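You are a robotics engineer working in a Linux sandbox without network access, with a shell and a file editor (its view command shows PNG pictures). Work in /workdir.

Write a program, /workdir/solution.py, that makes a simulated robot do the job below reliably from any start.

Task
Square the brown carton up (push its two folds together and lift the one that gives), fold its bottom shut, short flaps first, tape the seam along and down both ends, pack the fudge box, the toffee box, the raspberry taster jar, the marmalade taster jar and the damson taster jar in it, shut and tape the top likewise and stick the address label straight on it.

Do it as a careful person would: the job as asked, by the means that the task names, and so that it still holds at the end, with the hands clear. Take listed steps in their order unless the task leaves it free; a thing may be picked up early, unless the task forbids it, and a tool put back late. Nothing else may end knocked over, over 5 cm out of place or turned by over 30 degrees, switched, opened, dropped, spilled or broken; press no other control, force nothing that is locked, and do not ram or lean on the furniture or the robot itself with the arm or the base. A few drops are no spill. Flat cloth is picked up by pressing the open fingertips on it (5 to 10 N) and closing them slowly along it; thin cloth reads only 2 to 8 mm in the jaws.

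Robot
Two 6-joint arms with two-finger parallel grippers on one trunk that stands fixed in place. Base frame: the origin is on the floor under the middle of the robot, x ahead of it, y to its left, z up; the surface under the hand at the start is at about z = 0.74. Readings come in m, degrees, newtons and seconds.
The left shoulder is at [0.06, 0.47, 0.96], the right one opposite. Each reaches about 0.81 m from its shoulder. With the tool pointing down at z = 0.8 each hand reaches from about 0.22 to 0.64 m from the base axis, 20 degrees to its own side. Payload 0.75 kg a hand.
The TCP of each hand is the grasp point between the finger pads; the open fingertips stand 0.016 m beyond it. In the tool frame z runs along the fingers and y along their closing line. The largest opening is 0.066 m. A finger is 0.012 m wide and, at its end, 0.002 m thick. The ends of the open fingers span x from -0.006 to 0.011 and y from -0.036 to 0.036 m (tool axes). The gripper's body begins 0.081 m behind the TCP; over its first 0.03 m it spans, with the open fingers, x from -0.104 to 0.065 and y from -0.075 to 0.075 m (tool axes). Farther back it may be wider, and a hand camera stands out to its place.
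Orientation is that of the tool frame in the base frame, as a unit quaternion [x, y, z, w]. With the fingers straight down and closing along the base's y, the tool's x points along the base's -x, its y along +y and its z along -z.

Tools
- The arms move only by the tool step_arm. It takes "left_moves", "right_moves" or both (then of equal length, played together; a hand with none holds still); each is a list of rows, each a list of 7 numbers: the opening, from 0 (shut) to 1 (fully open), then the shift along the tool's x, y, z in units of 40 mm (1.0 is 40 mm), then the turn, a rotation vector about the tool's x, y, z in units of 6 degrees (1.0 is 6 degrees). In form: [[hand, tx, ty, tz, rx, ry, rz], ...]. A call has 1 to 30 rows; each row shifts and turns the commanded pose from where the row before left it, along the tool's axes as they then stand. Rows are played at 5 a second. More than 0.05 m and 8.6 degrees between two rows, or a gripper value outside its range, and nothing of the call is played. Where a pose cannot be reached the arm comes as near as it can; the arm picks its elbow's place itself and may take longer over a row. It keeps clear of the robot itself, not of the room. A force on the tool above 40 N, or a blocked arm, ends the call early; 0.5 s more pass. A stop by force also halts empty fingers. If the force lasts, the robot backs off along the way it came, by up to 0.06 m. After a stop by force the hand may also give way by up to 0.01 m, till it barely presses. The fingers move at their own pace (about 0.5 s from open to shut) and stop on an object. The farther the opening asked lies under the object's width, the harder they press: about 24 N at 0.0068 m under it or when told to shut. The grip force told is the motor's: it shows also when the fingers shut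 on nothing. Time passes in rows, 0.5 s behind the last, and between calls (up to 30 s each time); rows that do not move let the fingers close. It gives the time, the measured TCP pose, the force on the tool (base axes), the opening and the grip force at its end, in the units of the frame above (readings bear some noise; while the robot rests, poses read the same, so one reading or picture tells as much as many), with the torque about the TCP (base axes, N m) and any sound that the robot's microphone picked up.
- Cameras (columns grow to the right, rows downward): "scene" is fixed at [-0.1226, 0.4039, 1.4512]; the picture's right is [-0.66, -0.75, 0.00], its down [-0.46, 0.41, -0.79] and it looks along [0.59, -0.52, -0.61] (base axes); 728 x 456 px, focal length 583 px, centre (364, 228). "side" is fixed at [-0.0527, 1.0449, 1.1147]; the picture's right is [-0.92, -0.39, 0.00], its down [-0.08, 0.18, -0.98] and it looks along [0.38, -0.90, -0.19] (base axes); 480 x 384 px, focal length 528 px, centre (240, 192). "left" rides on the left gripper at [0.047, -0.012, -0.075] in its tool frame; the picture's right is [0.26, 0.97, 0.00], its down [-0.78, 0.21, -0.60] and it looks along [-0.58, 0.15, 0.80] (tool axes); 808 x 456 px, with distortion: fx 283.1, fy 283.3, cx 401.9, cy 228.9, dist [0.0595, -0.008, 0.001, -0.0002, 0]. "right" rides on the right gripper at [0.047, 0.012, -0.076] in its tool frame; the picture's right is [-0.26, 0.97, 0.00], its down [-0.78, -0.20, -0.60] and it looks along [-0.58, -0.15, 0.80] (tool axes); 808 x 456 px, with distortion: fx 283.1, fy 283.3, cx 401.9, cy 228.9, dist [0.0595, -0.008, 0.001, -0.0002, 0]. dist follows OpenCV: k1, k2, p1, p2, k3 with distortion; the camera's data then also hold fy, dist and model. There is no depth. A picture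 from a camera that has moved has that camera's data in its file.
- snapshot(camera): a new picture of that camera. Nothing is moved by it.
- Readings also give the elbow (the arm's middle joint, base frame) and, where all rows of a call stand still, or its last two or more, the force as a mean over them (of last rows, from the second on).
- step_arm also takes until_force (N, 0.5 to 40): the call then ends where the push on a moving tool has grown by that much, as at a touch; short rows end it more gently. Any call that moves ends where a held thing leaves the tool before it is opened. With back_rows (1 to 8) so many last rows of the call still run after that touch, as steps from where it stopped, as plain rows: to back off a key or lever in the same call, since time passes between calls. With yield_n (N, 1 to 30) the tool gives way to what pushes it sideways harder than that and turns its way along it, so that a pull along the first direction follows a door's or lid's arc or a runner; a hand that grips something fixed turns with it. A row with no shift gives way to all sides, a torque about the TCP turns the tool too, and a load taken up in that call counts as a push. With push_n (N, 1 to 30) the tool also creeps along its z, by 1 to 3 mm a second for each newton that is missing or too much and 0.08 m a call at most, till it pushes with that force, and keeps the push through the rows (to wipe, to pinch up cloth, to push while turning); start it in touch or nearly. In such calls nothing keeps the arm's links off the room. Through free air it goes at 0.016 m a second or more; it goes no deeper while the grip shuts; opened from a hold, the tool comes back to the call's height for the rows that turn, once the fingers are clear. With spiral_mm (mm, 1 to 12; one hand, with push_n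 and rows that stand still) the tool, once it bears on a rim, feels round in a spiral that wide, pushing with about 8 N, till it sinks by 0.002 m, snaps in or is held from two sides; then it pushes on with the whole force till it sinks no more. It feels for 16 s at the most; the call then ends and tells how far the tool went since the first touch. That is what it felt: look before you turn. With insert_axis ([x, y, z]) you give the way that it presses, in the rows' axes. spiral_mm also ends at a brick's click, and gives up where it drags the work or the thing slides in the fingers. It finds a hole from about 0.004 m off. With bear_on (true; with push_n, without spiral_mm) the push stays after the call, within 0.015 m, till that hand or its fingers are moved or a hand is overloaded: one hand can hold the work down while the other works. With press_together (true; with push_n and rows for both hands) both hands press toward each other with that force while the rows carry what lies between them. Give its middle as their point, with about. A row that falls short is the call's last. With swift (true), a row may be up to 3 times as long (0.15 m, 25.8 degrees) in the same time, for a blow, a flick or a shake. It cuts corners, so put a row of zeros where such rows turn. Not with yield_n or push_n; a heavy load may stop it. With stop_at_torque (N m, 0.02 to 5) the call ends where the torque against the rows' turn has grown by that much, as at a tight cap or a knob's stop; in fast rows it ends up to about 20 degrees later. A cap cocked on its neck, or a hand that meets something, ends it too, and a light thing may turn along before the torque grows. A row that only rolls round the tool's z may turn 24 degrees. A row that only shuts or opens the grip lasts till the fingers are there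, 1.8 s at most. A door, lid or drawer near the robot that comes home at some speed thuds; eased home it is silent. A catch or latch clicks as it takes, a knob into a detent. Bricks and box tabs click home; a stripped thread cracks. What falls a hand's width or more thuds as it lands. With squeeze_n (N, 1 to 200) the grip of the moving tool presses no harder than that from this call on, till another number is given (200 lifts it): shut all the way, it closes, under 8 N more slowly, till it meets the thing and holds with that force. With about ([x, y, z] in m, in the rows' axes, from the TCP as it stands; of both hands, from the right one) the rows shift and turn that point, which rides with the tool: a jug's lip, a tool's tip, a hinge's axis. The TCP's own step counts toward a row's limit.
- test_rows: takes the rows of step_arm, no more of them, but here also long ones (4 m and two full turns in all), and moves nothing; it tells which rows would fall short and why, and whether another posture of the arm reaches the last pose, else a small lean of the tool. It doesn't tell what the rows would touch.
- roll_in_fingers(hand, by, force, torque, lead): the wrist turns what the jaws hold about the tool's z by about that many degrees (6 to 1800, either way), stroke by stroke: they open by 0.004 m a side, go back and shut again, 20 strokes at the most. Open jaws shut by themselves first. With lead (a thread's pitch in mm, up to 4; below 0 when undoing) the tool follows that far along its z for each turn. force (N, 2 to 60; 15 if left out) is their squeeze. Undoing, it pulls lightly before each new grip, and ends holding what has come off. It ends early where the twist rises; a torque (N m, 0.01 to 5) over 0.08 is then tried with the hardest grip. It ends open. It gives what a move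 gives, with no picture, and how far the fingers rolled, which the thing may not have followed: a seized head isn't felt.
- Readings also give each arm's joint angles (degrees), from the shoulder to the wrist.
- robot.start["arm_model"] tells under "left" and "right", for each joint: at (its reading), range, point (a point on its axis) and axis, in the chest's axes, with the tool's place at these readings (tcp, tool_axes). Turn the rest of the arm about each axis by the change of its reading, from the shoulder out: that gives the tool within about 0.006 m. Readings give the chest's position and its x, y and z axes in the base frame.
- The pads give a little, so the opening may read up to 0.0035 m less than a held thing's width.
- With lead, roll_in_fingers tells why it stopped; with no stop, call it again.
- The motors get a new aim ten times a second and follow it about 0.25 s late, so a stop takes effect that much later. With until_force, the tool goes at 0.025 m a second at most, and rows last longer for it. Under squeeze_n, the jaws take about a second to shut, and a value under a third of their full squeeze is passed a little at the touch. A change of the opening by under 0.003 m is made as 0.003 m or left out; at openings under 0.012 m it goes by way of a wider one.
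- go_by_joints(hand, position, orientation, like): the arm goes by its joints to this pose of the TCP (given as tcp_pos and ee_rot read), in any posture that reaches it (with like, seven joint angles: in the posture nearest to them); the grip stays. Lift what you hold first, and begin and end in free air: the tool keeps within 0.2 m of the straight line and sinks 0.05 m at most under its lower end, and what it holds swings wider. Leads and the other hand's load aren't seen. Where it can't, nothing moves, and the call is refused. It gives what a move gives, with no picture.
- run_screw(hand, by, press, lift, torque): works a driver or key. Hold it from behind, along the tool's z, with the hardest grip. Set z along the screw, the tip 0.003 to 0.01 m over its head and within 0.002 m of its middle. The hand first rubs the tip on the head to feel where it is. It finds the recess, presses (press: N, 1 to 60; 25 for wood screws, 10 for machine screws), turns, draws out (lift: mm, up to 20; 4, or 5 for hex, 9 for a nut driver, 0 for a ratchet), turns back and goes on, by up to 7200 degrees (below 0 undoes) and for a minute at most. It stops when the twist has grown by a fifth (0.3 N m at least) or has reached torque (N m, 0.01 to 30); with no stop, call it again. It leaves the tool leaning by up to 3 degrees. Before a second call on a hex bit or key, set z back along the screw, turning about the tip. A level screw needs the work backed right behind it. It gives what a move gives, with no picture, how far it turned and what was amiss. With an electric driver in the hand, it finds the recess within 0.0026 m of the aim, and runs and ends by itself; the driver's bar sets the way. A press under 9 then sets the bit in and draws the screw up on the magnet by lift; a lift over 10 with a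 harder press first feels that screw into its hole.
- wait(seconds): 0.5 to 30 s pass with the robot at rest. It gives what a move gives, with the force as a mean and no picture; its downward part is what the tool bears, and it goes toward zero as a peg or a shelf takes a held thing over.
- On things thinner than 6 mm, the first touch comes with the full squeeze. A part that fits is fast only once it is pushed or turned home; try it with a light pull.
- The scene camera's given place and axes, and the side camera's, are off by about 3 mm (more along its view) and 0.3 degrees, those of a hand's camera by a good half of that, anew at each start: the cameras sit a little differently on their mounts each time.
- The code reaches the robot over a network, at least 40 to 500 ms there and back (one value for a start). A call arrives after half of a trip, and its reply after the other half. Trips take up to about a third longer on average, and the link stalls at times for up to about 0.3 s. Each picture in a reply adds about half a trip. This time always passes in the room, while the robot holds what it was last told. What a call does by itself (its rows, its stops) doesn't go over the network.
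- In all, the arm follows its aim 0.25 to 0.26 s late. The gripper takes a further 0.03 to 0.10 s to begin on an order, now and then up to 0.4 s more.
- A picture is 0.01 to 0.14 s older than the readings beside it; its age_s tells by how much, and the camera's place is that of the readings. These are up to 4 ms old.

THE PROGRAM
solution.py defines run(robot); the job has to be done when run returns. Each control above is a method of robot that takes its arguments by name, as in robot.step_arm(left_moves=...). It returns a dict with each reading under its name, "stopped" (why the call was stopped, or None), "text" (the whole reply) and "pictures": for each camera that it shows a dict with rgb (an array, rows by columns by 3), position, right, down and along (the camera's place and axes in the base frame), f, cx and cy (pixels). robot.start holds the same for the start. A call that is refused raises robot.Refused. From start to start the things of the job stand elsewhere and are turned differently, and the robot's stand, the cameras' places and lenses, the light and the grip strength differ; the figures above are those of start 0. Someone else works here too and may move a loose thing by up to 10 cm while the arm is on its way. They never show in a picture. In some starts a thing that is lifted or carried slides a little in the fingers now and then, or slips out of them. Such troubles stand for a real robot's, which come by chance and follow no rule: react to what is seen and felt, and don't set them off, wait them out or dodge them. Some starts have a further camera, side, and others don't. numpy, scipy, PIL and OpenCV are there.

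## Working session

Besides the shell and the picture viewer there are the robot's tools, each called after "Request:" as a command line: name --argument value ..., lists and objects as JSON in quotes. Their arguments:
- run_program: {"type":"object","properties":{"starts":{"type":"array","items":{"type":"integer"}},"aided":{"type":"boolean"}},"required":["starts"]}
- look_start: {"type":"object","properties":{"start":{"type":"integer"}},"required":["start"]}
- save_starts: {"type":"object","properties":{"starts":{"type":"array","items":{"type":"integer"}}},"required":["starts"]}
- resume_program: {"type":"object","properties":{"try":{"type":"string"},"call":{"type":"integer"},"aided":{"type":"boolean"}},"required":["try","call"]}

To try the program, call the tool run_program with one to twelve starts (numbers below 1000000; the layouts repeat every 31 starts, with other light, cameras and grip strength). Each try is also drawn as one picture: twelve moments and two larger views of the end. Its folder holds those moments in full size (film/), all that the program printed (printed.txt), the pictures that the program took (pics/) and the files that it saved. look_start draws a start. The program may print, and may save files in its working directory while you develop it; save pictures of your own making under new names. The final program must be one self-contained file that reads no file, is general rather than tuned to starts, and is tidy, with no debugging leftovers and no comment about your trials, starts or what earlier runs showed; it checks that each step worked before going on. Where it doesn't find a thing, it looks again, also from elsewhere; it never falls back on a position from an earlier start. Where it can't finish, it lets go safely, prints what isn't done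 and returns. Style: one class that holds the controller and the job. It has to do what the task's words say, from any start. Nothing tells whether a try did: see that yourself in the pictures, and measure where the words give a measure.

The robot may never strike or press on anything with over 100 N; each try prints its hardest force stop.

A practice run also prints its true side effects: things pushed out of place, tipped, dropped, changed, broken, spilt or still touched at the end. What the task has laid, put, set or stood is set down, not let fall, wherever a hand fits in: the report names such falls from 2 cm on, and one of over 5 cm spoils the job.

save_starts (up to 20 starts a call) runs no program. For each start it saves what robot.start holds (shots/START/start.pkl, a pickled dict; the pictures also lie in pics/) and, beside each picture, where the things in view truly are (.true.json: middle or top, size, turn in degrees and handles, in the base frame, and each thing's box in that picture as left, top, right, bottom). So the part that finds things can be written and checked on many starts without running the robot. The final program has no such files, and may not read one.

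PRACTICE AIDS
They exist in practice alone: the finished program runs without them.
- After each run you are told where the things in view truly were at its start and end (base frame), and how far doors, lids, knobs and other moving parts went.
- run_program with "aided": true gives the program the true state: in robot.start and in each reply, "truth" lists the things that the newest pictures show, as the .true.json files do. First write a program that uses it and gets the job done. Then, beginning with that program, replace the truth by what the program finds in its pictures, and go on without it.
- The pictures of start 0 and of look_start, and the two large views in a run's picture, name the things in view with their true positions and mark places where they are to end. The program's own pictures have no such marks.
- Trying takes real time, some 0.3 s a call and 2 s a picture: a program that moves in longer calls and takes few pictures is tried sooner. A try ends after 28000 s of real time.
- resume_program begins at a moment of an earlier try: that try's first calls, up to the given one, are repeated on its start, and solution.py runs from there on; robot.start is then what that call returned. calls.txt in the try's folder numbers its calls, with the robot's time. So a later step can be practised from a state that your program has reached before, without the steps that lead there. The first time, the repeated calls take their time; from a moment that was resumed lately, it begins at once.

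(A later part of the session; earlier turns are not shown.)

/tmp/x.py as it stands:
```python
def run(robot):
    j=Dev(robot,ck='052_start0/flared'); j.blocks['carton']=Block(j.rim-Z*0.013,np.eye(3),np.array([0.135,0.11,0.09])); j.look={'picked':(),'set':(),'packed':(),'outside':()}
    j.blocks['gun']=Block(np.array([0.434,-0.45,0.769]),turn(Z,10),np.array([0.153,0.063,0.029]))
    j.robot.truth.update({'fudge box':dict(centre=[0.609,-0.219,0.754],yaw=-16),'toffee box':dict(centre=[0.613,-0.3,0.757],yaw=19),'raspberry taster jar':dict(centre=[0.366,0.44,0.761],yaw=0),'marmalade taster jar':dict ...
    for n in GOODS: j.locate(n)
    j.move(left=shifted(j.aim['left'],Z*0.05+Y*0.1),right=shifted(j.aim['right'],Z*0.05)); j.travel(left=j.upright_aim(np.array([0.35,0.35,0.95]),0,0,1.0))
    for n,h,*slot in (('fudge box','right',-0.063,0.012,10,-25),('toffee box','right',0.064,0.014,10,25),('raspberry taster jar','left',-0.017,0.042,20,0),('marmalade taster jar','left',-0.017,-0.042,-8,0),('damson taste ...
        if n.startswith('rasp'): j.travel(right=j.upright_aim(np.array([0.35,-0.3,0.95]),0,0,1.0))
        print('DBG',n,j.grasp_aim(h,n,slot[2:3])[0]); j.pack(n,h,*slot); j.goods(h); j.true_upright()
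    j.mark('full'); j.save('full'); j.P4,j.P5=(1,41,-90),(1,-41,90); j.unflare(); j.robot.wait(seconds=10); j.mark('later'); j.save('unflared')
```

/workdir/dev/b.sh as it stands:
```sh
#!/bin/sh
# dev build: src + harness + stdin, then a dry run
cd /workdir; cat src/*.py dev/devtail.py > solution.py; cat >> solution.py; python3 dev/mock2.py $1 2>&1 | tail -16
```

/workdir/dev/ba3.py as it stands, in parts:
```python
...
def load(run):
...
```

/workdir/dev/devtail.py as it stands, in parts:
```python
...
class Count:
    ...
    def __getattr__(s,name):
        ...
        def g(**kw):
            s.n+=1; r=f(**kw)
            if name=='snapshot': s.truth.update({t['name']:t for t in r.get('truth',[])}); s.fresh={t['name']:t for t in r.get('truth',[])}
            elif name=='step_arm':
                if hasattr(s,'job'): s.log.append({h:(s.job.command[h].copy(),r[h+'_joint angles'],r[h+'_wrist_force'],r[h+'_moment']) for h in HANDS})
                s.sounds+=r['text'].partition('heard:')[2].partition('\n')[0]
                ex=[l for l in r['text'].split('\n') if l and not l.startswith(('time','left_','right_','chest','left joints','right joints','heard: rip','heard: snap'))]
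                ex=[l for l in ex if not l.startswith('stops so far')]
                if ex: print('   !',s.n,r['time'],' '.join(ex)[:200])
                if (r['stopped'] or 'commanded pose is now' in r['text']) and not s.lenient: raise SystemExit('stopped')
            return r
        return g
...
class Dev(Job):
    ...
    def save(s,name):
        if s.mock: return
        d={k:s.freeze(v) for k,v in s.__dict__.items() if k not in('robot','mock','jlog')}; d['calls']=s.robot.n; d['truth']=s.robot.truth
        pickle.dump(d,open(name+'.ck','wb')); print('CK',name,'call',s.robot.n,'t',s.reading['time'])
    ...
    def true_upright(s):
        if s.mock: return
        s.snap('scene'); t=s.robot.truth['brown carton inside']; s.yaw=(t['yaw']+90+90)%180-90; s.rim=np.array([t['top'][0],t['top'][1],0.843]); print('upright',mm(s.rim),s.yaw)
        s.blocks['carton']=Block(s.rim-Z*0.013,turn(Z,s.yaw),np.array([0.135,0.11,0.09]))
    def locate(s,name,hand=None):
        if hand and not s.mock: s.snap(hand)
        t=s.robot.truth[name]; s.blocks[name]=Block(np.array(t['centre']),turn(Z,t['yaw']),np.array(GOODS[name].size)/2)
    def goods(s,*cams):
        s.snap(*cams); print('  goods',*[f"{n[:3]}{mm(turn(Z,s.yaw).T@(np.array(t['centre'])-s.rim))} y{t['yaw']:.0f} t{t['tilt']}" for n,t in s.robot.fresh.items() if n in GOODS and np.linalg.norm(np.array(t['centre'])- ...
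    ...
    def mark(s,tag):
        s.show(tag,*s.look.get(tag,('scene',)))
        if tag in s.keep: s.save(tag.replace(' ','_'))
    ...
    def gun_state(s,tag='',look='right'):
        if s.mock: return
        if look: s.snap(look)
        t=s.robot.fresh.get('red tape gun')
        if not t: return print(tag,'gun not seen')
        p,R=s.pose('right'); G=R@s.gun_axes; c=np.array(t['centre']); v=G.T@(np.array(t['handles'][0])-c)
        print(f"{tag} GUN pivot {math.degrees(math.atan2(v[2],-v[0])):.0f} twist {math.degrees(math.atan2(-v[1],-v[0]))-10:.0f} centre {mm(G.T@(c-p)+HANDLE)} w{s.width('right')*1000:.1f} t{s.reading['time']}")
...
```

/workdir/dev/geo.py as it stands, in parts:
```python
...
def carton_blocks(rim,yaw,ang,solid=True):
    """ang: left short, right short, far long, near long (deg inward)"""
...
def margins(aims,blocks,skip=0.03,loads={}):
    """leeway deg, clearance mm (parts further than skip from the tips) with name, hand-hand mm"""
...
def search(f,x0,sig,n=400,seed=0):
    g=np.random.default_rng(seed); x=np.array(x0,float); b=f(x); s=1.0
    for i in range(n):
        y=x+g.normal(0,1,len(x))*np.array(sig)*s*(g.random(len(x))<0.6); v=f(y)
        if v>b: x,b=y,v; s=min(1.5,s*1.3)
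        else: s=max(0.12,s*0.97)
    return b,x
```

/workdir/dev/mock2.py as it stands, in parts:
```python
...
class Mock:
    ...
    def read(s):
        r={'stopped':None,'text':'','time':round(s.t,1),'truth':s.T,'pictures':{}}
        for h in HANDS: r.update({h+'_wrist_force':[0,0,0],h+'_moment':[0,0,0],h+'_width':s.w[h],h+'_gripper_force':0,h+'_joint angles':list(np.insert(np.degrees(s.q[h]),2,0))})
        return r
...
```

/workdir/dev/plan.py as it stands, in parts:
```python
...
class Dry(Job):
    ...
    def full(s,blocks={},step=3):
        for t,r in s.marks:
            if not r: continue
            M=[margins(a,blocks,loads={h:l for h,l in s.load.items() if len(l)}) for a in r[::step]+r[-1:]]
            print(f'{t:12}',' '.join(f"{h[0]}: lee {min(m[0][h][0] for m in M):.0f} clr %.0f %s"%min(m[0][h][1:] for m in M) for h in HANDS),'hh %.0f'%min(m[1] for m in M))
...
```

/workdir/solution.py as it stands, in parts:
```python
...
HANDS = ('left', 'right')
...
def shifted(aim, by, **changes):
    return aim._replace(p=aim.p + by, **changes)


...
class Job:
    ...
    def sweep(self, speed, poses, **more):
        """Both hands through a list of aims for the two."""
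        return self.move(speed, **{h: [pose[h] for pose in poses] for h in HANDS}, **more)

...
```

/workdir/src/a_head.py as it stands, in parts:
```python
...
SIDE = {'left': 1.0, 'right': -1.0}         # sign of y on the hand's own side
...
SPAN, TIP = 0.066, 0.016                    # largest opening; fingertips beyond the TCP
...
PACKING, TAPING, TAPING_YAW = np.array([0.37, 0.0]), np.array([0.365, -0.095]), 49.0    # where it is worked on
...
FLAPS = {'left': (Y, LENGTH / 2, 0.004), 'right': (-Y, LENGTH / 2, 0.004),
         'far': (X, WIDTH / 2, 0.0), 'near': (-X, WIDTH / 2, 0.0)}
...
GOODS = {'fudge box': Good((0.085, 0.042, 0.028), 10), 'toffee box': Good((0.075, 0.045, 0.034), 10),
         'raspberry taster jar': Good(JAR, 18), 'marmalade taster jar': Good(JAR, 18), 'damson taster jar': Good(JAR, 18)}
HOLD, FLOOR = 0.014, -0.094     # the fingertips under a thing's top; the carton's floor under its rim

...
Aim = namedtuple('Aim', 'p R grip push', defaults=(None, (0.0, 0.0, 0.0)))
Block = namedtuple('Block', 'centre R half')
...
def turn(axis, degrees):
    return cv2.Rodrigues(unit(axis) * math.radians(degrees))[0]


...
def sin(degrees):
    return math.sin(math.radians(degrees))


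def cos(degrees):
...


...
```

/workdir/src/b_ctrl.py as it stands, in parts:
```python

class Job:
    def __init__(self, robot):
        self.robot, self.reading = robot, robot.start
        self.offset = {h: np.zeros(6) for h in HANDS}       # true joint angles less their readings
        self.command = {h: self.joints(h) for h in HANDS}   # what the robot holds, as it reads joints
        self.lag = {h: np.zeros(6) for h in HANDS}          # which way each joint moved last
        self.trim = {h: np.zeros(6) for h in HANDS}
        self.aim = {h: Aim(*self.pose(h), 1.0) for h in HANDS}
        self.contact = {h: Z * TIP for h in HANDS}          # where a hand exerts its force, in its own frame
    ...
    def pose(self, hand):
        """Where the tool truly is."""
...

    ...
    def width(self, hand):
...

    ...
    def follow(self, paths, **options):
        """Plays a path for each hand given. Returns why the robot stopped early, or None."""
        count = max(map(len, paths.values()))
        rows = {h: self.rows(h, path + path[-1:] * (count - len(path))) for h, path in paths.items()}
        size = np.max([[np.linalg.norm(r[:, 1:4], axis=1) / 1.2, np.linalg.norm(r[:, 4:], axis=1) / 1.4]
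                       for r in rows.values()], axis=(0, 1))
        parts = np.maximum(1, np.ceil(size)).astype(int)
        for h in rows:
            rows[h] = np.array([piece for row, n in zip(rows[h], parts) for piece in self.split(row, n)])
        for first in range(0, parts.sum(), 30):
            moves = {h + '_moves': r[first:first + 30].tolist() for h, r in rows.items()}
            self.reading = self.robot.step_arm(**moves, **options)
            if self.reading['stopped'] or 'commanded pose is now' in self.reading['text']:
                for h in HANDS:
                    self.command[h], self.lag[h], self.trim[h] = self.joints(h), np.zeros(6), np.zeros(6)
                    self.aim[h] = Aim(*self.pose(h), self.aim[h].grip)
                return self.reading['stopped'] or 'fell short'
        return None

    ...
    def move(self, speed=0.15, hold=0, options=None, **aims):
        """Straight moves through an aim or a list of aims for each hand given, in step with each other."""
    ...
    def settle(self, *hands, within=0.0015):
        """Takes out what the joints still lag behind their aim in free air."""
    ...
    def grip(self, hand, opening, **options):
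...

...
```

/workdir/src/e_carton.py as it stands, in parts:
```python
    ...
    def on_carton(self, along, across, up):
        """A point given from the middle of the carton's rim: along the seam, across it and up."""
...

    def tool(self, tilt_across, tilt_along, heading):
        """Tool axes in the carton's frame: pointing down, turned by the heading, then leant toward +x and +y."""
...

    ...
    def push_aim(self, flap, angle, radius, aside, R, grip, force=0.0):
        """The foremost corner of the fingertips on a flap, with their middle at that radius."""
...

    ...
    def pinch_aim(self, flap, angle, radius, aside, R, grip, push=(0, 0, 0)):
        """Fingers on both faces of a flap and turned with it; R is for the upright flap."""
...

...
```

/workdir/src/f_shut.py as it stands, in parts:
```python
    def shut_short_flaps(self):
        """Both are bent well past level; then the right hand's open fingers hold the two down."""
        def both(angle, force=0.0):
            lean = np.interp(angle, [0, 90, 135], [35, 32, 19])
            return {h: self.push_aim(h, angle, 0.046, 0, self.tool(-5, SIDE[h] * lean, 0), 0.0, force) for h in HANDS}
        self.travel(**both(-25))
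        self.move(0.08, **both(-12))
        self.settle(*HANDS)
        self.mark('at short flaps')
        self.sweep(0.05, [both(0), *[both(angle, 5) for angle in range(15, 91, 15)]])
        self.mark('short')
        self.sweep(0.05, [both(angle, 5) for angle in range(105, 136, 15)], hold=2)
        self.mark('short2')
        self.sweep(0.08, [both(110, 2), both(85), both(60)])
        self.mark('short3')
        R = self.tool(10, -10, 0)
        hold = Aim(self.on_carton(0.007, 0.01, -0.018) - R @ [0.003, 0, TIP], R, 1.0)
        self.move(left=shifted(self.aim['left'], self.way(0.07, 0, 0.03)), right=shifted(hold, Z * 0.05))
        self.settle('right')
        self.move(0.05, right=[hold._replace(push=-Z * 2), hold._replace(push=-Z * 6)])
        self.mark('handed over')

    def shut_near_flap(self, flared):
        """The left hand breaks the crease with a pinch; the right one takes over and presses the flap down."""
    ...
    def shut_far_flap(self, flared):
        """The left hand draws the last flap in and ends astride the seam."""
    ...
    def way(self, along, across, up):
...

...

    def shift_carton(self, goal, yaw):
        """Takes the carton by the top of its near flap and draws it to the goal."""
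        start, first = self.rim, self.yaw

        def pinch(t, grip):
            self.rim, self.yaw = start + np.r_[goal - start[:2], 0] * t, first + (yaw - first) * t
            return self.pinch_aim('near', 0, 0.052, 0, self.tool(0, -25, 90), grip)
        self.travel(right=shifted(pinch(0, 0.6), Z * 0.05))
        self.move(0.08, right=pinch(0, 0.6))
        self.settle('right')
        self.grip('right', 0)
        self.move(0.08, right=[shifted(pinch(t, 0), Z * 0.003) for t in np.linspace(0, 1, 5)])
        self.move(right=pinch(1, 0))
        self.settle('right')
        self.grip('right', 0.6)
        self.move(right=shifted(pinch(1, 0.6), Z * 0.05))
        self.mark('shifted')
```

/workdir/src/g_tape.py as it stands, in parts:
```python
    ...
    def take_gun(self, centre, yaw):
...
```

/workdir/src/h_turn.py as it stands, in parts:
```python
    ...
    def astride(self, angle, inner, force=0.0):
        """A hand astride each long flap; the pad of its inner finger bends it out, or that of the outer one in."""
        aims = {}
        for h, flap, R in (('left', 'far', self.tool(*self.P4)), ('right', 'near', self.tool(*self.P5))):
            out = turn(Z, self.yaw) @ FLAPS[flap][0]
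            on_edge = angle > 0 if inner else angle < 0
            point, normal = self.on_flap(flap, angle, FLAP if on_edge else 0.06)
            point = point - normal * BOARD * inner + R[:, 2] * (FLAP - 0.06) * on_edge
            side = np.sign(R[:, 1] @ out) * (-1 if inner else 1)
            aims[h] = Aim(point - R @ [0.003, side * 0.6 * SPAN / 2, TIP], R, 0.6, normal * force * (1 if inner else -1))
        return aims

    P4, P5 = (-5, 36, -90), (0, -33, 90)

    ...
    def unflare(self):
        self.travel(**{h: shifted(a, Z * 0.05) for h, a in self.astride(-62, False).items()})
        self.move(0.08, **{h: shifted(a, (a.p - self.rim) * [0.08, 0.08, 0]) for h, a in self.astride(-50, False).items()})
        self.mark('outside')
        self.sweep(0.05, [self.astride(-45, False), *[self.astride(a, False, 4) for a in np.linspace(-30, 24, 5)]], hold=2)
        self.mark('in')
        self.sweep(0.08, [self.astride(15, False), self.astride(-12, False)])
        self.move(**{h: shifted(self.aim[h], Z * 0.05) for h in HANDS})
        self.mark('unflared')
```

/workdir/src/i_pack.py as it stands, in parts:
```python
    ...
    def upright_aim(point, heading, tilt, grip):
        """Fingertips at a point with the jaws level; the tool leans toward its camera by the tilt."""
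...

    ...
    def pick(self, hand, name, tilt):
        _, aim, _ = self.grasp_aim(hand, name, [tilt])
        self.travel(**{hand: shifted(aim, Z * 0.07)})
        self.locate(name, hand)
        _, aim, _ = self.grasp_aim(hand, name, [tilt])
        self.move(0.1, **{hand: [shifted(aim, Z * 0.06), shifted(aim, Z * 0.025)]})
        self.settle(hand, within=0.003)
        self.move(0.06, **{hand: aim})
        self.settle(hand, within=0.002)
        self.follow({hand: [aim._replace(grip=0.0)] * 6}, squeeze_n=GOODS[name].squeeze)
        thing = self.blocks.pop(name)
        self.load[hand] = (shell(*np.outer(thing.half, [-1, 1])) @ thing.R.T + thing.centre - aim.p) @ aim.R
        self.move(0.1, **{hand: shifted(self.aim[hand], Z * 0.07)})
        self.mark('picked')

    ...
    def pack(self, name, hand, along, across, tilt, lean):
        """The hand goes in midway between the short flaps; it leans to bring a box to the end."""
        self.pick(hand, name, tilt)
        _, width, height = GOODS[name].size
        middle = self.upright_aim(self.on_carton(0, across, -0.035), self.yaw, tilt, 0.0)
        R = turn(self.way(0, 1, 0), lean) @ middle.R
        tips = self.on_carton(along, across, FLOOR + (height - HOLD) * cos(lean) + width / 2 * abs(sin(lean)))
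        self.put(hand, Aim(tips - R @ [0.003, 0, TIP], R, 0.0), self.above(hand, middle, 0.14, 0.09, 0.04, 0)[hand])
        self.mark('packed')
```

```bash
cd /workdir; cat > /tmp/p.py <<'E'
exec(open('/workdir/dev/plan.py').read())
for n,h,al,ln in (('fudge box','right',-0.063,-25),('toffee box','right',0.064,25),('fudge box','left',0.063,25),('fudge box','left',-0.063,-25),('toffee box','left',-0.063,-25)):
  for ac,ti in ((0.0,10),(0.004,10),(0.004,18),(0.01,18),(0.012,25),(-0.004,0),(-0.004,5)):
    d=Dry([0.37,0,0.843],0); d.pick=lambda *a:None; d.width=lambda h:0.044
    d.aim[h]=d.aim[h]._replace(grip=0.65)
    d.pack(n,h,al,ac,ti,ln)
    d.marks=[(f'{n[0]}{h[0]}{al} {ac} {ti}',[{h:r[h]._replace(grip=max(r[h].grip,0.65))} for r in R]) for t,R in d.marks][1:]
    for t,R in d.marks:
        M=[margins(a,carton_blocks(d.rim,0,(0,0,-47,-47),False))[0][h] for a in R]
        print(t,'lee %.0f'%min(m[0] for m in M),'clr %.0f %s'%min(m[1:] for m in M),end=' | ')
  print()
E
python3 /tmp/p.py
```

```text
fr-0.063 0.0 10 lee 8 clr -2 near | fr-0.063 0.004 10 lee 7 clr -1 nearw | fr-0.063 0.004 18 lee 11 clr -2 near | fr-0.063 0.01 18 lee 10 clr -2 near | fr-0.063 0.012 25 lee 12 clr -2 near | fr-0.063 -0.004 0 lee 1 clr -2 far | fr-0.063 -0.004 5 lee 5 clr 0 nearw | 
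tr0.064 0.0 10 lee 18 clr -1 near | tr0.064 0.004 10 lee 17 clr 1 nearw | tr0.064 0.004 18 lee 18 clr -2 near | tr0.064 0.01 18 lee 18 clr -2 near | tr0.064 0.012 25 lee 16 clr -2 near | tr0.064 -0.004 0 lee 10 clr -1 far | tr0.064 -0.004 5 lee 13 clr 1 near | 
fl0.063 0.0 10 lee 8 clr -2 near | fl0.063 0.004 10 lee 7 clr -1 nearw | fl0.063 0.004 18 lee 11 clr -2 near | fl0.063 0.01 18 lee 10 clr -2 near | fl0.063 0.012 25 lee 12 clr -2 near | fl0.063 -0.004 0 lee 1 clr -2 far | fl0.063 -0.004 5 lee 5 clr 0 nearw | 
fl-0.063 0.0 10 lee 18 clr -2 near | fl-0.063 0.004 10 lee 17 clr -1 nearw | fl-0.063 0.004 18 lee 17 clr -2 near | fl-0.063 0.01 18 lee 17 clr -2 near | fl-0.063 0.012 25 lee 15 clr -2 near | fl-0.063 -0.004 0 lee 10 clr -2 far | fl-0.063 -0.004 5 lee 13 clr 0 nearw | 
tl-0.063 0.0 10 lee 19 clr -1 near | tl-0.063 0.004 10 lee 17 clr 1 nearw | tl-0.063 0.004 18 lee 18 clr -2 near | tl-0.063 0.01 18 lee 18 clr -2 near | tl-0.063 0.012 25 lee 15 clr -2 near | tl-0.063 -0.004 0 lee 10 clr -1 far | tl-0.063 -0.004 5 lee 13 clr 1 near | 
```

```bash
cd /workdir; cat > /tmp/p.py <<'E'
exec(open('/workdir/dev/plan.py').read())
B=carton_blocks(np.array([0.37,0,0.843]),0,(0,0,-47,-47),False)
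def ev(n,h,inner,ac,ti,ln,hold,up,show=False):
    d=Dry([0.37,0,0.843],0); _,w,ht=GOODS[n].size; s=np.sign(inner); ln=abs(ln)*s
    al=inner-s*((ht-hold)*sin(abs(ln))-w/2*cos(ln))
    mid=d.upright_aim(d.on_carton(0,ac,-0.035),0,ti,0.85); R=turn(X,ln)@mid.R
    tips=d.on_carton(al,ac,FLOOR+(ht-hold)*cos(ln)+w/2*abs(sin(ln))+up)
    m=margins({h:Aim(tips-R@[0.003,0,TIP],R,0.85)},B)[0][h]
    if show: print(n,h,'along %.3f'%al,'ac %.3f ti %.0f ln %.0f'%(ac,ti,ln),m)
    return min(m[0]*2,m[1])
for n,h,inner in (('fudge box','right',-0.048),('toffee box','right',0.05),('fudge box','left',-0.048),('fudge box','right',0.048),('toffee box','right',-0.05)):
  for hold,up in ((0.014,0),(0.012,0.004)):
    b,x=search(lambda x:ev(n,h,inner,*x,hold,up),[0.012,10,20],[0.004,4,4],n=200); ev(n,h,inner,*x,hold,up,True)
E
python3 /tmp/p.py
```

```text
fudge box right along -0.062 ac 0.012 ti 10 ln -22 (9.127967749500598, np.float64(6.751105816861254), 'rs')
fudge box right along -0.061 ac 0.012 ti 10 ln -23 (8.447591755306243, np.float64(9.2442078873565), 'far')
toffee box right along 0.063 ac 0.013 ti 10 ln 23 (16.638481534704116, np.float64(9.13510706976798), 'near')
toffee box right along 0.061 ac 0.018 ti 12 ln 24 (17.847407563450062, np.float64(12.67635389479763), 'far')
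fudge box left along -0.062 ac 0.012 ti 10 ln -22 (15.518038744352513, np.float64(6.751105816861254), 'rs')
fudge box left along -0.061 ac 0.012 ti 10 ln -23 (16.514924895177014, np.float64(9.2442078873565), 'far')
fudge box right along 0.062 ac 0.012 ti 10 ln 22 (15.518038744352513, np.float64(6.751105816861254), 'ls')
fudge box right along 0.061 ac 0.012 ti 10 ln 23 (16.514924895177014, np.float64(9.2442078873565), 'far')
toffee box right along -0.063 ac 0.013 ti 10 ln -23 (8.189105955569842, np.float64(9.13510706976798), 'near')
toffee box right along -0.061 ac 0.020 ti 12 ln -25 (7.2583891076541915, np.float64(13.053869223143362), 'rs')
```

```bash
cd /workdir; sed -i 's/0.014, -0.094/0.013, -0.092/' src/a_head.py; sed -i "s/-0.063,0.012,10,-25/-0.062,0.012,10,-23/; s/0.064,0.014,10,25/0.063,0.014,10,23/" /tmp/x.py; cat /tmp/x.py | dev/b.sh 0 | head -3
```

```text
mock ok 221 s
DBG fudge box 0.2515862469628957
DBG toffee box 0.7259791610622441
```

Request:
resume_program --try "052_start0" --call 266 --aided true

```text
start 0: the program crashed; ended at 553 s after 33 calls; force stops 0; side effects: none; picture: runs/056_start0/film.png
truly, at the start (base frame, m): brown carton middle [0.42, -0.065, 0.742], turned -90.0 degrees; fudge box middle [0.609, -0.219, 0.754], turned -16.0 degrees; brown carton inside top [0.375, -0.065, 0.818], turned -90.0 degrees; toffee box middle [0.613, -0.3, 0.757], turned 19.0 degrees; raspberry taster jar middle [0.332, 0.106, 0.761], turned 81.0 degrees; marmalade taster jar middle [0.483, 0.091, 0.761], turned -70.0 degrees; damson taster jar middle [0.345, 0.172, 0.761], turned -23.0 degrees; address label middle [0.63, 0.07, 0.815], turned -90.0 degrees; brown carton back bottom flap middle [0.331, -0.215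, 0.751], turned to 0.0 degrees (shut 90.0, open 0.0); brown carton back wall middle [0.42, -0.215, 0.751], turned to 178.0 degrees (shut 90.0, open 0.0); brown carton left bottom flap middle [0.335, -0.035, 0.748], turned to 0.0 degrees (shut 90.0, open 0.0); brown carton back top flap middle [0.509, -0.215, 0.751], turned to 0.0 degrees (shut 90.0, open 0.0); brown carton front bottom flap middle [0.331, -0.065, 0.742], turned to 0.0 degrees (shut 90.0, open 0.0); brown carton left wall middle [0.42, -0.035, 0.748], turned to 2.0 degrees (shut 90.0, open 0.0); brown carton front top flap middle [0.509, -0.065, 0.742], turned to 0.0 degrees (shut 90.0, open 0.0); brown carton left top flap middle [0.505, -0.035, 0.748], turned to 0.0 degrees (shut 90.0, open 0.0)
truly, at the end (base frame, m): brown carton middle [0.45, 0.003, 0.792], turned -89.0 degrees; fudge box middle [0.384, -0.06, 0.761], turned 1.0 degrees; brown carton inside top [0.373, 0.002, 0.748], turned -89.0 degrees; toffee box middle [0.609, -0.295, 0.757], turned 20.0 degrees; raspberry taster jar middle [0.366, 0.44, 0.761], turned 137.0 degrees; marmalade taster jar middle [0.438, 0.443, 0.761], turned -34.0 degrees; damson taster jar middle [0.298, 0.44, 0.761], turned 16.0 degrees; address label middle [0.63, 0.07, 0.815], turned -90.0 degrees; carton leaflet middle [0.779, -0.26, 0.873], turned -90.0 degrees; red tape gun middle [0.438, -0.448, 0.769], turned 10.0 degrees; brown carton left top flap middle [0.372, 0.106, 0.877], turned to -0.0 degrees (shut 90.0, open 0.0); brown carton right top flap middle [0.375, -0.107, 0.877], turned to 0.0 degrees (shut 90.0, open 0.0); brown carton left wall middle [0.372, 0.106, 0.792], turned to 87.8 degrees (shut 90.0, open 0.0); brown carton right wall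 middle [0.375, -0.107, 0.792], turned to 87.8 degrees (shut 90.0, open 0.0); teal t-shirt middle [0.609, 0.361, 0.775], its own corners (two of the hem, then the upper outer ends) [[0.634, 0.301, 0.741], [0.586, 0.351, 0.741], [0.62, 0.467, 0.741], [0.648, 0.385, 0.741]], the middle of its top edge [0.631, 0.377, 0.817], 17% lying open; brown carton front top flap middle [0.479, 0.004, 0.868], turned to -50.0 degrees (shut 90.0, open 0.0)
truly, parts that move: brown carton back bottom flap turns from 90 (shut) to 0 (open) degrees: 0 at the start, 0 to 90.2 on the way, 90.2 at the end; brown carton back wall turns from 90 (shut) to 0 (open) degrees: 178 at the start, 92.2 to 178 on the way, 92.2 at the end; brown carton left bottom flap turns from 90 (shut) to 0 (open) degrees: 0 at the start, 0 to 89.9 on the way, 89.9 at the end; brown carton back top flap turns from 90 (shut) to 0 (open) degrees: 0 at the start, -46.5 to 0 on the way, -46.5 at the end; brown carton front bottom flap turns from 90 (shut) to 0 (open) degrees: 0 at the start, 0 to 90.2 on the way, 90.2 at the end; brown carton left wall turns from 90 (shut) to 0 (open) degrees: 2 at the start, 2 to 87.8 on the way, 87.8 at the end; brown carton front top flap turns from 90 (shut) to 0 (open) degrees: 0 at the start, -50 to 0 on the way, -50 at the end; brown carton left top flap turns from 90 (shut) to 0 (open) degrees: 0 at the start, 0 to 0 on the way, -0 at the end
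DBG fudge box 0.2515862469628957
picked l[350,352,949] b[3,-2,1] F[3,-2,0] r[611,-220,816] b[1,0,9] F[4,2,-8] w40.7
set l[350,352,950] b[3,-2,0] F[2,-1,-1] r[389,-56,775] b[-1,-1,-1] F[1,0,3] w40.7
packed l[350,352,950] b[3,-2,0] F[1,0,0] r[387,6,950] b[1,-2,-1] F[-11,-19,-5] w51.4
  goods fud[11,-64,-82] y1 t0
upright [373,2,843] 1.0
DBG toffee box 0.7259791610622441
   ! 299 553.3 stopped in row 4 (right hand): the held thing left the tool; the commanded pose is now the measured one
stopped
```

```bash
cd /workdir; ls runs/056_start0/pics runs/056_start0/film; tail -12 runs/056_start0/calls.txt; python3 - <<'E'
from PIL import Image
a=Image.open('/workdir/runs/056_start0/film.png'); a.crop((0,600,1280,1000)).save('/workdir/pics/a.png')
E
```

```text
runs/056_start0/film:
00_494s.png
01_494s.png
02_494s.png
03_494s.png
04_494s.png
05_522s.png
06_522s.png
07_537s.png
08_537s.png
09_537s.png
10_553s.png
11_553s.png

runs/056_start0/pics:
320_scene.json
320_scene.png
324_right.json
324_right.png
343_right.json
343_right.png
344_scene.json
344_scene.png
346_right.json
346_right.png
288 536.3 s snapshot
289 536.6 s snapshot
290 541.2 s step_arm
291 541.4 s snapshot
292 542.8 s step_arm
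293 543.9 s step_arm
294 545.0 s step_arm
295 546.0 s step_arm
296 547.3 s step_arm
297 548.4 s step_arm
298 551.3 s step_arm
299 553.3 s step_arm
```

View /workdir/pics/a.png

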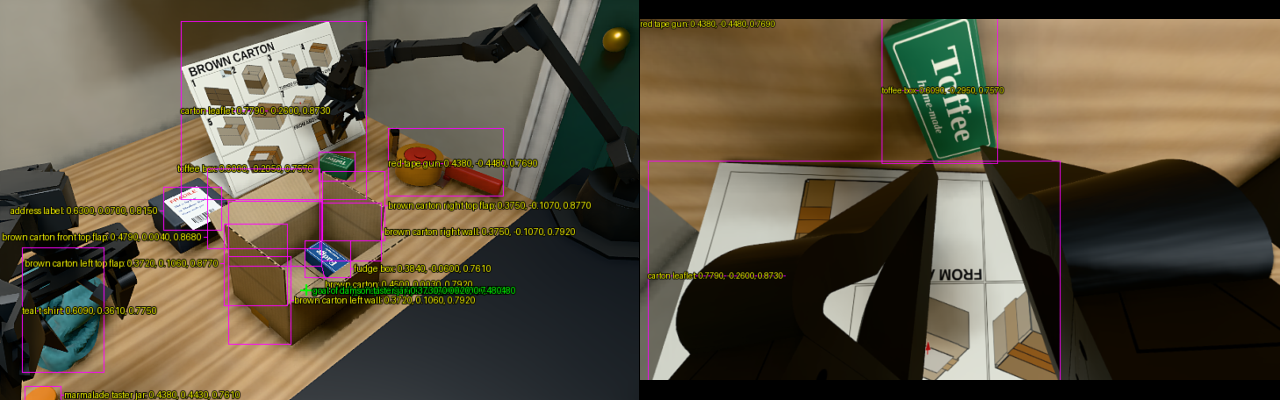

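```bash
cd /workdir; cat > /tmp/p.py <<'E'
exec(open('/workdir/dev/plan.py').read())
def ev(x,show=False):
    out=[]
    for rz in (0.917,0.843):
      for t in (0,0.5,1):
        rim=np.r_[PACKING+(TAPING-PACKING)*t,rz]; d=Dry(rim,TAPING_YAW*t)
        A={'left':d.pinch_aim('far',0,0.055,x[0],d.tool(0,x[1]+t*x[4],-90),0.5),'right':d.pinch_aim('near',0,0.055,x[2],d.tool(0,x[3]+t*x[5],90),0.5)}
        B=carton_blocks(rim,d.yaw,(0,0,0,0),False); B={k:v for k,v in B.items() if k in('ls','rs')}
        o,hh=margins(A,B); out.append([o['left'][0],o['right'][0],o['left'][1],o['right'][1],hh])
    out=np.array(out)
    if show: print(x,'\n',out.round())
    return min(out[:,:2].min()*1.5,out[:,2:].min())
b,x=search(ev,[0.03,30,-0.03,-30,0,0],[0.015,6,0.015,6,0,0],n=150); ev(x,True)
ev([0.0,41,0,-41,0,0],True)
E
python3 /tmp/p.py
```

```text
[  0.026  25.047  -0.017 -24.391   0.      0.   ] 
 [[28. 48. 42. 42. 49.]
 [35. 55. 42. 42. 49.]
 [34. 40. 42. 42. 49.]
 [28. 36. 42. 42. 49.]
 [32. 47. 42. 42. 49.]
 [31. 49. 42. 42. 49.]]
[0.0, 41, 0, -41, 0, 0] 
 [[33. 30. 12. 12. 64.]
 [29. 53. 12. 12. 64.]
 [30. 36. 12. 12. 64.]
 [29. 21. 12. 12. 64.]
 [18. 45. 12. 12. 64.]
 [19. 44. 12. 12. 64.]]
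```

```bash
cd /workdir; python3 - <<'E'
s=open('src/h_turn.py').read()
s=s.replace('''        for h, flap, R in (('left', 'far', self.tool(*self.P4)), ('right', 'near', self.tool(*self.P5))):
            out = turn(Z, self.yaw) @ FLAPS[flap][0]''','''        for h, flap in (('left', 'far'), ('right', 'near')):
            R, out = self.tool(0, SIDE[h] * self.P4, -SIDE[h] * 90), turn(Z, self.yaw) @ FLAPS[flap][0]''')
s=s.replace("FLAP if on_edge else 0.06)","FLAP if on_edge else 0.06, SIDE[h] * self.P5)")
s=s.replace("P4, P5 = (-5, 36, -90), (0, -33, 90)","P4, P5 = 33, 0.015")
open('src/h_turn.py','w').write(s)
E
cat > /tmp/p.py <<'E'
exec(open('/workdir/dev/plan.py').read())
def ev(x,show=False):
    out=[]
    for rz,t,ang,inner in [(0.843,0,a,True) for a in (13,-45,-85)]+[(0.843,0,a,False) for a in (-62,24)]+[(z,t,0,True) for z in (0.843,0.917) for t in (0,1)]:
        rim=np.r_[PACKING+(TAPING-PACKING)*t,rz]; d=Dry(rim,TAPING_YAW*t); d.P4,d.P5=x
        A=d.astride(ang,inner)
        B=carton_blocks(rim,d.yaw,(0,0,0,0),False); B={k:v for k,v in B.items() if k in('ls','rs')}
        o,hh=margins(A,B); out.append([o['left'][0],o['right'][0],o['left'][1],o['right'][1],hh])
    out=np.array(out)
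    if show: print(x,'\n',out.round().T)
    return min(out[:,:2].min()*1.5,out[:,2:].min())
b,x=search(ev,[33,0.015],[5,0.012],n=60); ev(x,True)
ev([36,0],True)
E
python3 /tmp/p.py
```

```text
[32.628  0.02 ] 
 [[29. 18. 12. 18. 36. 27. 29. 29. 39.]
 [28. 20. 13. 18. 31. 26. 49. 38. 38.]
 [33. 38. 18. 26. 32. 36. 36. 36. 36.]
 [33. 38. 18. 26. 32. 36. 36. 36. 36.]
 [57. 99. 99. 99. 24. 84. 84. 84. 84.]]
[36, 0] 
 [[27. 16.  9. 16. 34. 25. 26. 27. 37.]
 [26. 17. 10. 15. 29. 23. 49. 34. 38.]
 [29. 40. 28. 26. 22. 26. 26. 26. 26.]
 [29. 40. 28. 26. 22. 26. 26. 26. 26.]
 [28. 99. 99. 99.  5. 61. 61. 61. 61.]]
```

```bash
cd /workdir; python3 - <<'E'
s=open('src/h_turn.py').read()
s=s.replace("P4, P5 = 33, 0.015","P4, P5 = 33, 0.018")
s=s.replace('''        self.sweep(0.08, [self.astride(15, False), self.astride(-12, False)])
        self.move(**{h: shifted(self.aim[h], Z * 0.05) for h in HANDS})
        self.mark('unflared')
''','''        self.sweep(0.08, [self.astride(15, False), self.long_flaps(0.6)])
        self.mark('unflared')

    def long_flaps(self, grip):
        return {h: self.pinch_aim(flap, 0, 0.055, SIDE[h] * self.P5, self.tool(0, SIDE[h] * self.P4, -SIDE[h] * 90), grip)
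                for h, flap in (('left', 'far'), ('right', 'near'))}

    def shift_carton(self):
        """With a hand astride each long flap, draws the carton to where the gun reaches its seam."""
        start, first, poses = self.rim, self.yaw, []
        self.settle(*HANDS)
        self.move(hold=3, **self.long_flaps(0.0))
        self.mark('gripped')
        for t in np.linspace(0, 1, 7):
            self.rim, self.yaw = start + np.r_[TAPING - start[:2], 0] * t, first + (TAPING_YAW - first) * t
            poses.append(self.long_flaps(0.0))
        self.sweep(0.08, [{h: shifted(a, Z * 0.003) for h, a in pose.items()} for pose in poses] + poses[-1:])
        self.settle(*HANDS)
        self.move(hold=2, **self.long_flaps(0.6))
        self.move(**{h: shifted(self.aim[h], Z * 0.05) for h in HANDS})
        self.mark('shifted')
''')
open('src/h_turn.py','w').write(s)
s=open('src/f_shut.py').read()
s=s[:s.index('    def shift_carton')].rstrip()+'\n'
open('src/f_shut.py','w').write(s)

s=open('src/b_ctrl.py').read()
s=s.replace('''                return self.reading['stopped'] or 'fell short'
        return None''','''                raise Mishap(self.reading['stopped'] or 'a move fell short')''')
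s=s.replace('''Plays a path for each hand given. Returns why the robot stopped early, or None.''','''Plays a path for each hand given.''')
s=s.replace('''class Job:''','''class Mishap(Exception):
    """A step did not go as it should."""


class Job:''')
open('src/b_ctrl.py','w').write(s)

s=open('src/i_pack.py').read()
s=s.replace('''        thing = self.blocks.pop(name)
''','''        if abs(self.width(hand) - GOODS[name].size[1]) > 0.006:
            raise Mishap(f'the {name} is not in the fingers')
        thing = self.blocks.pop(name)
''')
s=s.replace('''        self.pick(hand, name, tilt)
''','''        for _ in range(4):
            try:
                self.pick(hand, name, tilt)
                break
            except Mishap as mishap:
                print(mishap)
                self.load[hand] = np.empty((0, 3))
                self.grip(hand, 1.0, squeeze_n=200)
                self.move(**{hand: shifted(self.aim[hand], Z * 0.04)})
                self.locate(name, hand)
''')
open('src/i_pack.py','w').write(s)
s=open('dev/devtail.py').read()
s=s.replace("""                if (r['stopped'] or 'commanded pose is now' in r['text']) and not s.lenient: raise SystemExit('stopped')\n""","")
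open('dev/devtail.py','w').write(s)
s=open('/tmp/x.py').read()
s=s[:s.index("    j.mark('full')")]+'''    j.mark('full'); j.save('full'); j.unflare(); j.shift_carton(); j.true_upright(); j.goods('left','right'); j.save('shifted')
'''
open('/tmp/x.py','w').write(s)
E
cat /tmp/x.py | dev/b.sh 0 | head -30; cat runs/040_start0/solution.py | tail -8;  cat runs/047_start0/solution.py | tail -8
```

```text
mock ok 455 s
DBG fudge box 0.2515862469628957
DBG toffee box 0.7259791610622441
DBG raspberry taster jar 0.5388111807878442
DBG marmalade taster jar 0.9951130780944158
DBG damson taster jar 0.9423679487514137
    keep=()
    def note(s,place,late,drag,sunk):
        Q=turn(Z,s.yaw); heard=s.reading['text'].partition('heard:')[2].split('\n')[0].strip().upper()
        print(f'{place[0]*1000:.0f},{place[1]*1000:.0f} e{mm(Q.T@late)} d{mm(Q.T@drag/1000)} s{sunk*1000:.0f} {heard}',end='; ')
def run(robot):
    j=Dev(robot,ck='037_start0/shifted'); j.keep=('shut','handed over')
    j.true_carton(False)
    j.shut_short_flaps(); j.shut_near_flap(0); j.shut_far_flap(0)
def photos(j):
    Q=turn(Z,j.yaw)
    j.move(left=[shifted(j.aim['left'],0,push=(0,0,0)),shifted(j.aim['left'],Z*0.06,push=(0,0,0))])
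    j.travel(left=view_aim(j,'left',j.rim,0.22,-Z)); j.show('photo','left','scene',hands=[])
def run(robot):
    j=Dev(robot,ck='041_start0/gun_taken'); j.keep=('top','gun back'); j.hold_gun(); j.gun_width=0.0218; j.look={t:() for t in ('first end','begun','top','last end','gun down')}; j.tape_seam(); j.return_gun()
    j.travel(left=Aim(np.array([0.4,0.3,1.0]),frame(-Z,x=-X),1.0)); j.mark('gun back')
    j.travel(right=view_aim(j,'right',j.on_carton(-0.108,0,-0.03),0.2,j.way(1,0,-1.3))); j.snap('right')
```

Request:
resume_program --try "052_start0" --call 266 --aided true

```text
start 0: the program ran to its end; ended at 720 s after 135 calls; force stops 0; side effects: none; picture: runs/057_start0/film.png
truly, at the start (base frame, m): brown carton middle [0.42, -0.065, 0.742], turned -90.0 degrees; fudge box middle [0.609, -0.219, 0.754], turned -16.0 degrees; brown carton inside top [0.375, -0.065, 0.818], turned -90.0 degrees; toffee box middle [0.613, -0.3, 0.757], turned 19.0 degrees; raspberry taster jar middle [0.332, 0.106, 0.761], turned 81.0 degrees; marmalade taster jar middle [0.483, 0.091, 0.761], turned -70.0 degrees; damson taster jar middle [0.345, 0.172, 0.761], turned -23.0 degrees; address label middle [0.63, 0.07, 0.815], turned -90.0 degrees; brown carton back bottom flap middle [0.331, -0.215, 0.751], turned to 0.0 degrees (shut 90.0, open 0.0); brown carton back wall middle [0.42, -0.215, 0.751], turned to 178.0 degrees (shut 90.0, open 0.0); brown carton left bottom flap middle [0.335, -0.035, 0.748], turned to 0.0 degrees (shut 90.0, open 0.0); brown carton back top flap middle [0.509, -0.215, 0.751], turned to 0.0 degrees (shut 90.0, open 0.0); brown carton front bottom flap middle [0.331, -0.065, 0.742], turned to 0.0 degrees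 (shut 90.0, open 0.0); brown carton left wall middle [0.42, -0.035, 0.748], turned to 2.0 degrees (shut 90.0, open 0.0); brown carton front top flap middle [0.509, -0.065, 0.742], turned to 0.0 degrees (shut 90.0, open 0.0); brown carton left top flap middle [0.505, -0.035, 0.748], turned to 0.0 degrees (shut 90.0, open 0.0)
truly, at the end (base frame, m): brown carton middle [0.415, -0.033, 0.792], turned -39.0 degrees; fudge box middle [0.423, -0.124, 0.761], turned 51.0 degrees; toffee box middle [0.319, -0.043, 0.764], turned 56.0 degrees; raspberry taster jar middle [0.4, -0.068, 0.765], turned -24.0 degrees; marmalade taster jar middle [0.352, -0.133, 0.765], turned 21.0 degrees; damson taster jar middle [0.351, -0.088, 0.767], turned -39.0 degrees; address label middle [0.63, 0.07, 0.815], turned -90.0 degrees; brown carton front top flap middle [0.415, -0.032, 0.881], turned to -0.2 degrees (shut 90.0, open 0.0); brown carton back top flap middle [0.323, -0.156, 0.881], turned to -1.2 degrees (shut 90.0, open 0.0); brown carton left top flap middle [0.286, -0.027, 0.877], turned to -0.0 degrees (shut 90.0, open 0.0); brown carton right top flap middle [0.453, -0.161, 0.877], turned to 0.0 degrees (shut 90.0, open 0.0); brown carton back wall middle [0.324, -0.156, 0.792], turned to 92.2 degrees (shut 90.0, open 0.0); brown carton left wall middle [0.286, -0.027, 0.792], turned to 87.8 degrees (shut 90.0, open 0.0); brown carton right wall middle [0.453, -0.161, 0.792], turned to 87.8 degrees (shut 90.0, open 0.0); brown carton front bottom flap middle [0.391, -0.062, 0.742], turned to 90.1 degrees (shut 90.0, open 0.0); brown carton left bottom flap middle [0.317, -0.05, 0.745], turned to 89.8 degrees (shut 90.0, open 0.0)
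truly, parts that move: brown carton back bottom flap turns from 90 (shut) to 0 (open) degrees: 0 at the start, 0 to 90.2 on the way, 90.1 at the end; brown carton back wall turns from 90 (shut) to 0 (open) degrees: 178 at the start, 92.2 to 178 on the way, 92.2 at the end; brown carton left bottom flap turns from 90 (shut) to 0 (open) degrees: 0 at the start, 0 to 89.9 on the way, 89.8 at the end; brown carton back top flap turns from 90 (shut) to 0 (open) degrees: 0 at the start, -47.2 to 28.3 on the way, -1.2 at the end; brown carton front bottom flap turns from 90 (shut) to 0 (open) degrees: 0 at the start, 0 to 90.2 on the way, 90.1 at the end; brown carton left wall turns from 90 (shut) to 0 (open) degrees: 2 at the start, 2 to 87.8 on the way, 87.8 at the end; brown carton front top flap turns from 90 (shut) to 0 (open) degrees: 0 at the start, -50 to 31 on the way, -0.2 at the end; brown carton left top flap turns from 90 (shut) to 0 (open) degrees: 0 at the start, 0 to 0 on the way, -0 at the end

set l[350,352,950] b[3,-2,0] F[1,0,-1] r[389,64,779] b[-1,1,1] F[0,1,4] w44.0
packed l[350,352,950] b[3,-2,0] F[0,0,-1] r[389,7,950] b[1,-5,-1] F[-10,-18,-5] w55.1
  goods fud[10,-63,-82] y1 t0 tof[9,69,-79] y5 t0
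upright [373,2,843] 1.0
DBG raspberry taster jar 0.5388111807878442
picked l[364,439,839] b[-1,-1,1] F[-1,0,-8] w42.9 r[354,-300,950] b[-1,0,0] F[4,2,-1]
set l[417,-13,782] b[1,-1,-1] F[-2,3,3] w42.9 r[353,-300,950] b[0,0,0] F[2,3,0]
packed l[419,5,945] b[-2,-3,4] F[4,-4,-5] w54.0 r[353,-300,951] b[0,0,-1] F[1,2,0]
  goods fud[10,-63,-82] y1 t0 tof[9,69,-79] y5 t0 ras[38,-10,-78] y-74 t0
upright [373,2,843] 1.0
DBG marmalade taster jar 0.9951100246642959
picked l[441,444,837] b[0,-1,2] F[1,0,-9] w42.5 r[354,-300,952] b[-1,0,-2] F[2,2,0]
set l[334,-16,781] b[1,0,-1] F[-2,3,2] w42.5 r[354,-300,952] b[-1,0,-2] F[1,0,0]
packed l[336,3,950] b[-2,-2,-3] F[-12,18,-4] w53.6 r[354,-300,952] b[-1,0,-2] F[1,0,0]
  goods fud[10,-63,-82] y1 t0 tof[9,69,-79] y5 t0 ras[38,-10,-78] y-74 t0 mar[-38,-13,-78] y-32 t0
upright [373,2,843] 1.0
DBG damson taster jar 0.9817483273169809
picked l[297,443,839] b[0,0,0] F[1,-1,-8] w43.3 r[354,-300,952] b[-1,0,-2] F[0,0,1]
set l[374,15,785] b[2,1,-4] F[1,-2,4] w43.3 r[354,-300,952] b[-1,0,-2] F[0,0,0]
packed l[375,0,955] b[1,2,-7] F[-11,18,-5] w54.0 r[354,-300,952] b[-1,0,-2] F[2,0,1]
  goods fud[10,-63,-82] y1 t0 tof[9,69,-79] y5 t0 ras[40,-11,-78] y-74 t0 mar[-40,-13,-78] y-30 t0 dam[-6,16,-76] y-90 t7
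upright [373,2,843] 1.0
full l[375,0,955] b[1,2,-7] F[-11,18,-5] w54.0 r[354,-300,952] b[-1,0,-2] F[2,0,1] | bt=-46 fb=90 ft=-50 w=87.8 w=87.8 c[450,3,792] y-89 t90
CK full call 379 t 685.9
outside l[498,13,877] b[-1,0,0] F[2,-1,5] w39.2 r[250,-10,875] b[-2,1,2] F[0,1,6] w40.0
in l[401,17,895] b[6,1,6] F[14,-11,-2] w39.6 r[341,-13,898] b[-2,-1,3] F[-10,-8,1] w40.3 | bt=28 fb=90 ft=31 w=87.8 w=87.8 c[448,8,792] y-85 t90
unflared l[451,21,899] b[-2,-3,1] F[-11,9,-1] w39.2 r[297,-16,895] b[-1,1,5] F[7,11,-3] w40.0 | bb=90 bt=5.5 ft=5.8 w=87.8 w=87.8 c[448,8,792] y-85 t90
gripped l[448,15,901] b[1,4,-2] F[4,-5,0] w2.6 r[296,-15,898] b[1,0,1] F[6,10,0] w2.6 | bb=90 ft=-0.6 w=87.8 w=87.8 c[448,5,793] y-87 t90
shifted l[405,-26,947] b[-1,-1,3] F[1,-2,-7] w39.6 r[334,-169,951] b[-8,6,-1] F[2,1,-6] w39.6 | bt=-1.2 fb=90 w=87.8 w=87.8 c[415,-33,792] y-39 t90
upright [367,-92,843] 51.0
  goods fud[10,-64,-82] y51 t0 tof[8,68,-79] y56 t0 ras[39,-11,-78] y-24 t0 mar[-41,-14,-78] y21 t0 dam[-7,15,-76] y-39 t7
CK shifted call 401 t 718.8
```

```bash
cd /workdir
sed -i 's/for angle in range(105, 136, 15)\], hold=2/for angle in (105, 120, 133)], hold=2/' src/f_shut.py
cat > /tmp/x.py <<'E'
def run(robot):
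    j=Dev(robot,ck='057_start0/shifted'); j.keep=('shut','gun taken'); j.look={t:() for t in ('at short flaps','short','pinched','at far','gun taken')}
    j.blocks['carton']=Block(j.rim-Z*0.013,turn(Z,j.yaw),np.array([0.08,0.11,0.09]))
    j.shut_short_flaps(); j.shut_near_flap(0); j.shut_far_flap(0)
    j.true_upright(); j.blocks['carton']=Block(j.rim-Z*0.05,turn(Z,j.yaw),np.array([0.08,0.11,0.055]))
    j.take_gun(np.array([0.438,-0.448,0.769]),10); j.gun_state()
E
cat /tmp/x.py | dev/b.sh 0 | head -30
cat > /tmp/p.py <<'E'
exec(open('/workdir/dev/plan.py').read())
d=Dry([0.367,-0.092,0.843],50); d.shut_short_flaps(); d.shut_near_flap(0); d.shut_far_flap(0); d.full({'body':carton_blocks(d.rim,50,(0,0,0,0))['body']})
E
python3 /tmp/p.py
```

```text
mock ok 86 s
MOCK: limit right call 38 [ -4.  -4. 148.  86.   8.  77.]
at short flaps l: lee 16 clr 73 body r: lee 24 clr 73 body hh 99
short        l: lee 20 clr 19 body r: lee 26 clr 19 body hh 91
short2       l: lee 23 clr -6 body r: lee 28 clr -6 body hh 57
short3       l: lee 25 clr 0 body r: lee 28 clr 0 body hh 63
handed over  l: lee 21 clr 49 body r: lee 21 clr 4 body hh 68
pinched      l: lee 30 clr 2 stand r: lee 21 clr 4 body hh 55
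creased      l: lee 16 clr -9 stand r: lee 21 clr 4 body hh 30
taken over   l: lee 16 clr -9 stand r: lee 22 clr 14 body hh 31
near shut    l: lee 16 clr -9 stand r: lee 40 clr 19 body hh 74
at far       l: lee 34 clr 80 body r: lee 40 clr 19 body hh 73
shut         l: lee 29 clr 28 body r: lee 40 clr 19 body hh 22
```

```bash
cd /workdir; cat > /tmp/p.py <<'E'
exec(open('/workdir/dev/plan.py').read())
def ev(x,show=False):
    out=[]
    for rz in (0.843,0.917):
        d=Dry([0.367,-0.092,rz],50); R=d.tool(10,-10,0)
        hold=Aim(d.on_carton(0.007,0.01,-0.018)-R@[0.003,0,TIP],R,1.0)
        push=d.push_aim('near',48,0.06,-0.012,d.tool(-22,-32,-42),0.0)
        pin=lambda a,g:d.pinch_aim('near',a,0.054,x[1],d.tool(0,x[0],90),g)
        for ang,A in ((0,{'left':shifted(pin(0,0.6),d.way(0.06,0,0.015)),'right':hold}),(0,{'left':pin(0,0.6),'right':hold}),(48,{'left':pin(48,0),'right':hold}),(48,{'left':pin(48,0.2),'right':push}),(48,{'left':shifted(pin(48,0.2),d.way(0.06,0,0.015)),'right':push})):
            B=carton_blocks(d.rim,50,(85,85,0,ang)); B.pop('near'); B.pop('body')
            B['body']=Block(d.rim-Z*0.05,turn(Z,50),np.array([0.0785,0.1085,0.05]))
            o,hh=margins(A,B); out.append([o['left'][0],o['left'][1],hh])
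            if show: print(o['left'][2],end=' ')
    out=np.array(out)
    if show: print(x,'\n',out.round().T)
    return min(out[:,0].min()*1.5,out[:,1:].min())
for x in ([70,0.07],[60,0.07],[55,0.07],[55,0.08],[50,0.08]): ev(x,True)
E
python3 /tmp/p.py
```

```text
stand stand stand stand stand body body body body body [70, 0.07] 
 [[38. 30. 16. 16. 22. 36. 31. 23. 23. 29.]
 [17.  2. -9. -9.  6. 87. 47. 18. 12. 67.]
 [93. 56. 30. 74. 99. 93. 56. 30. 74. 99.]]
stand stand stand stand stand body body body body body [60, 0.07] 
 [[30. 26.  1.  1.  8. 32. 28.  6.  6. 15.]
 [41. 26.  7.  7. 22. 93. 54. 23. 17. 68.]
 [92. 55. 27. 73. 99. 92. 55. 27. 73. 99.]]
stand stand stand stand stand body body far body body [55, 0.07] 
 [[28. 24. -9. -9. -2. 32. 29. -9. -9.  3.]
 [54. 39. 15. 15. 30. 95. 57. 21. 19. 68.]
 [92. 54. 26. 72. 99. 92. 54. 26. 72. 99.]]
stand stand stand stand stand stand body far body body [55, 0.08] 
 [[29. 25. -9. -9. -1. 33. 29. -9. -9.  5.]
 [54. 39. 15. 15. 30. 97. 59. 27. 23. 75.]
 [99. 59. 34. 82. 99. 99. 59. 34. 82. 99.]]
stand stand far far stand stand body far far body [50, 0.08] 
 [[28. 25.  4.  4. -6. 34. 31.  3.  3. -3.]
 [67. 52. 22. 22. 39. 97. 62. 22. 22. 73.]
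 [99. 58. 33. 82. 99. 99. 58. 33. 82. 99.]]
```

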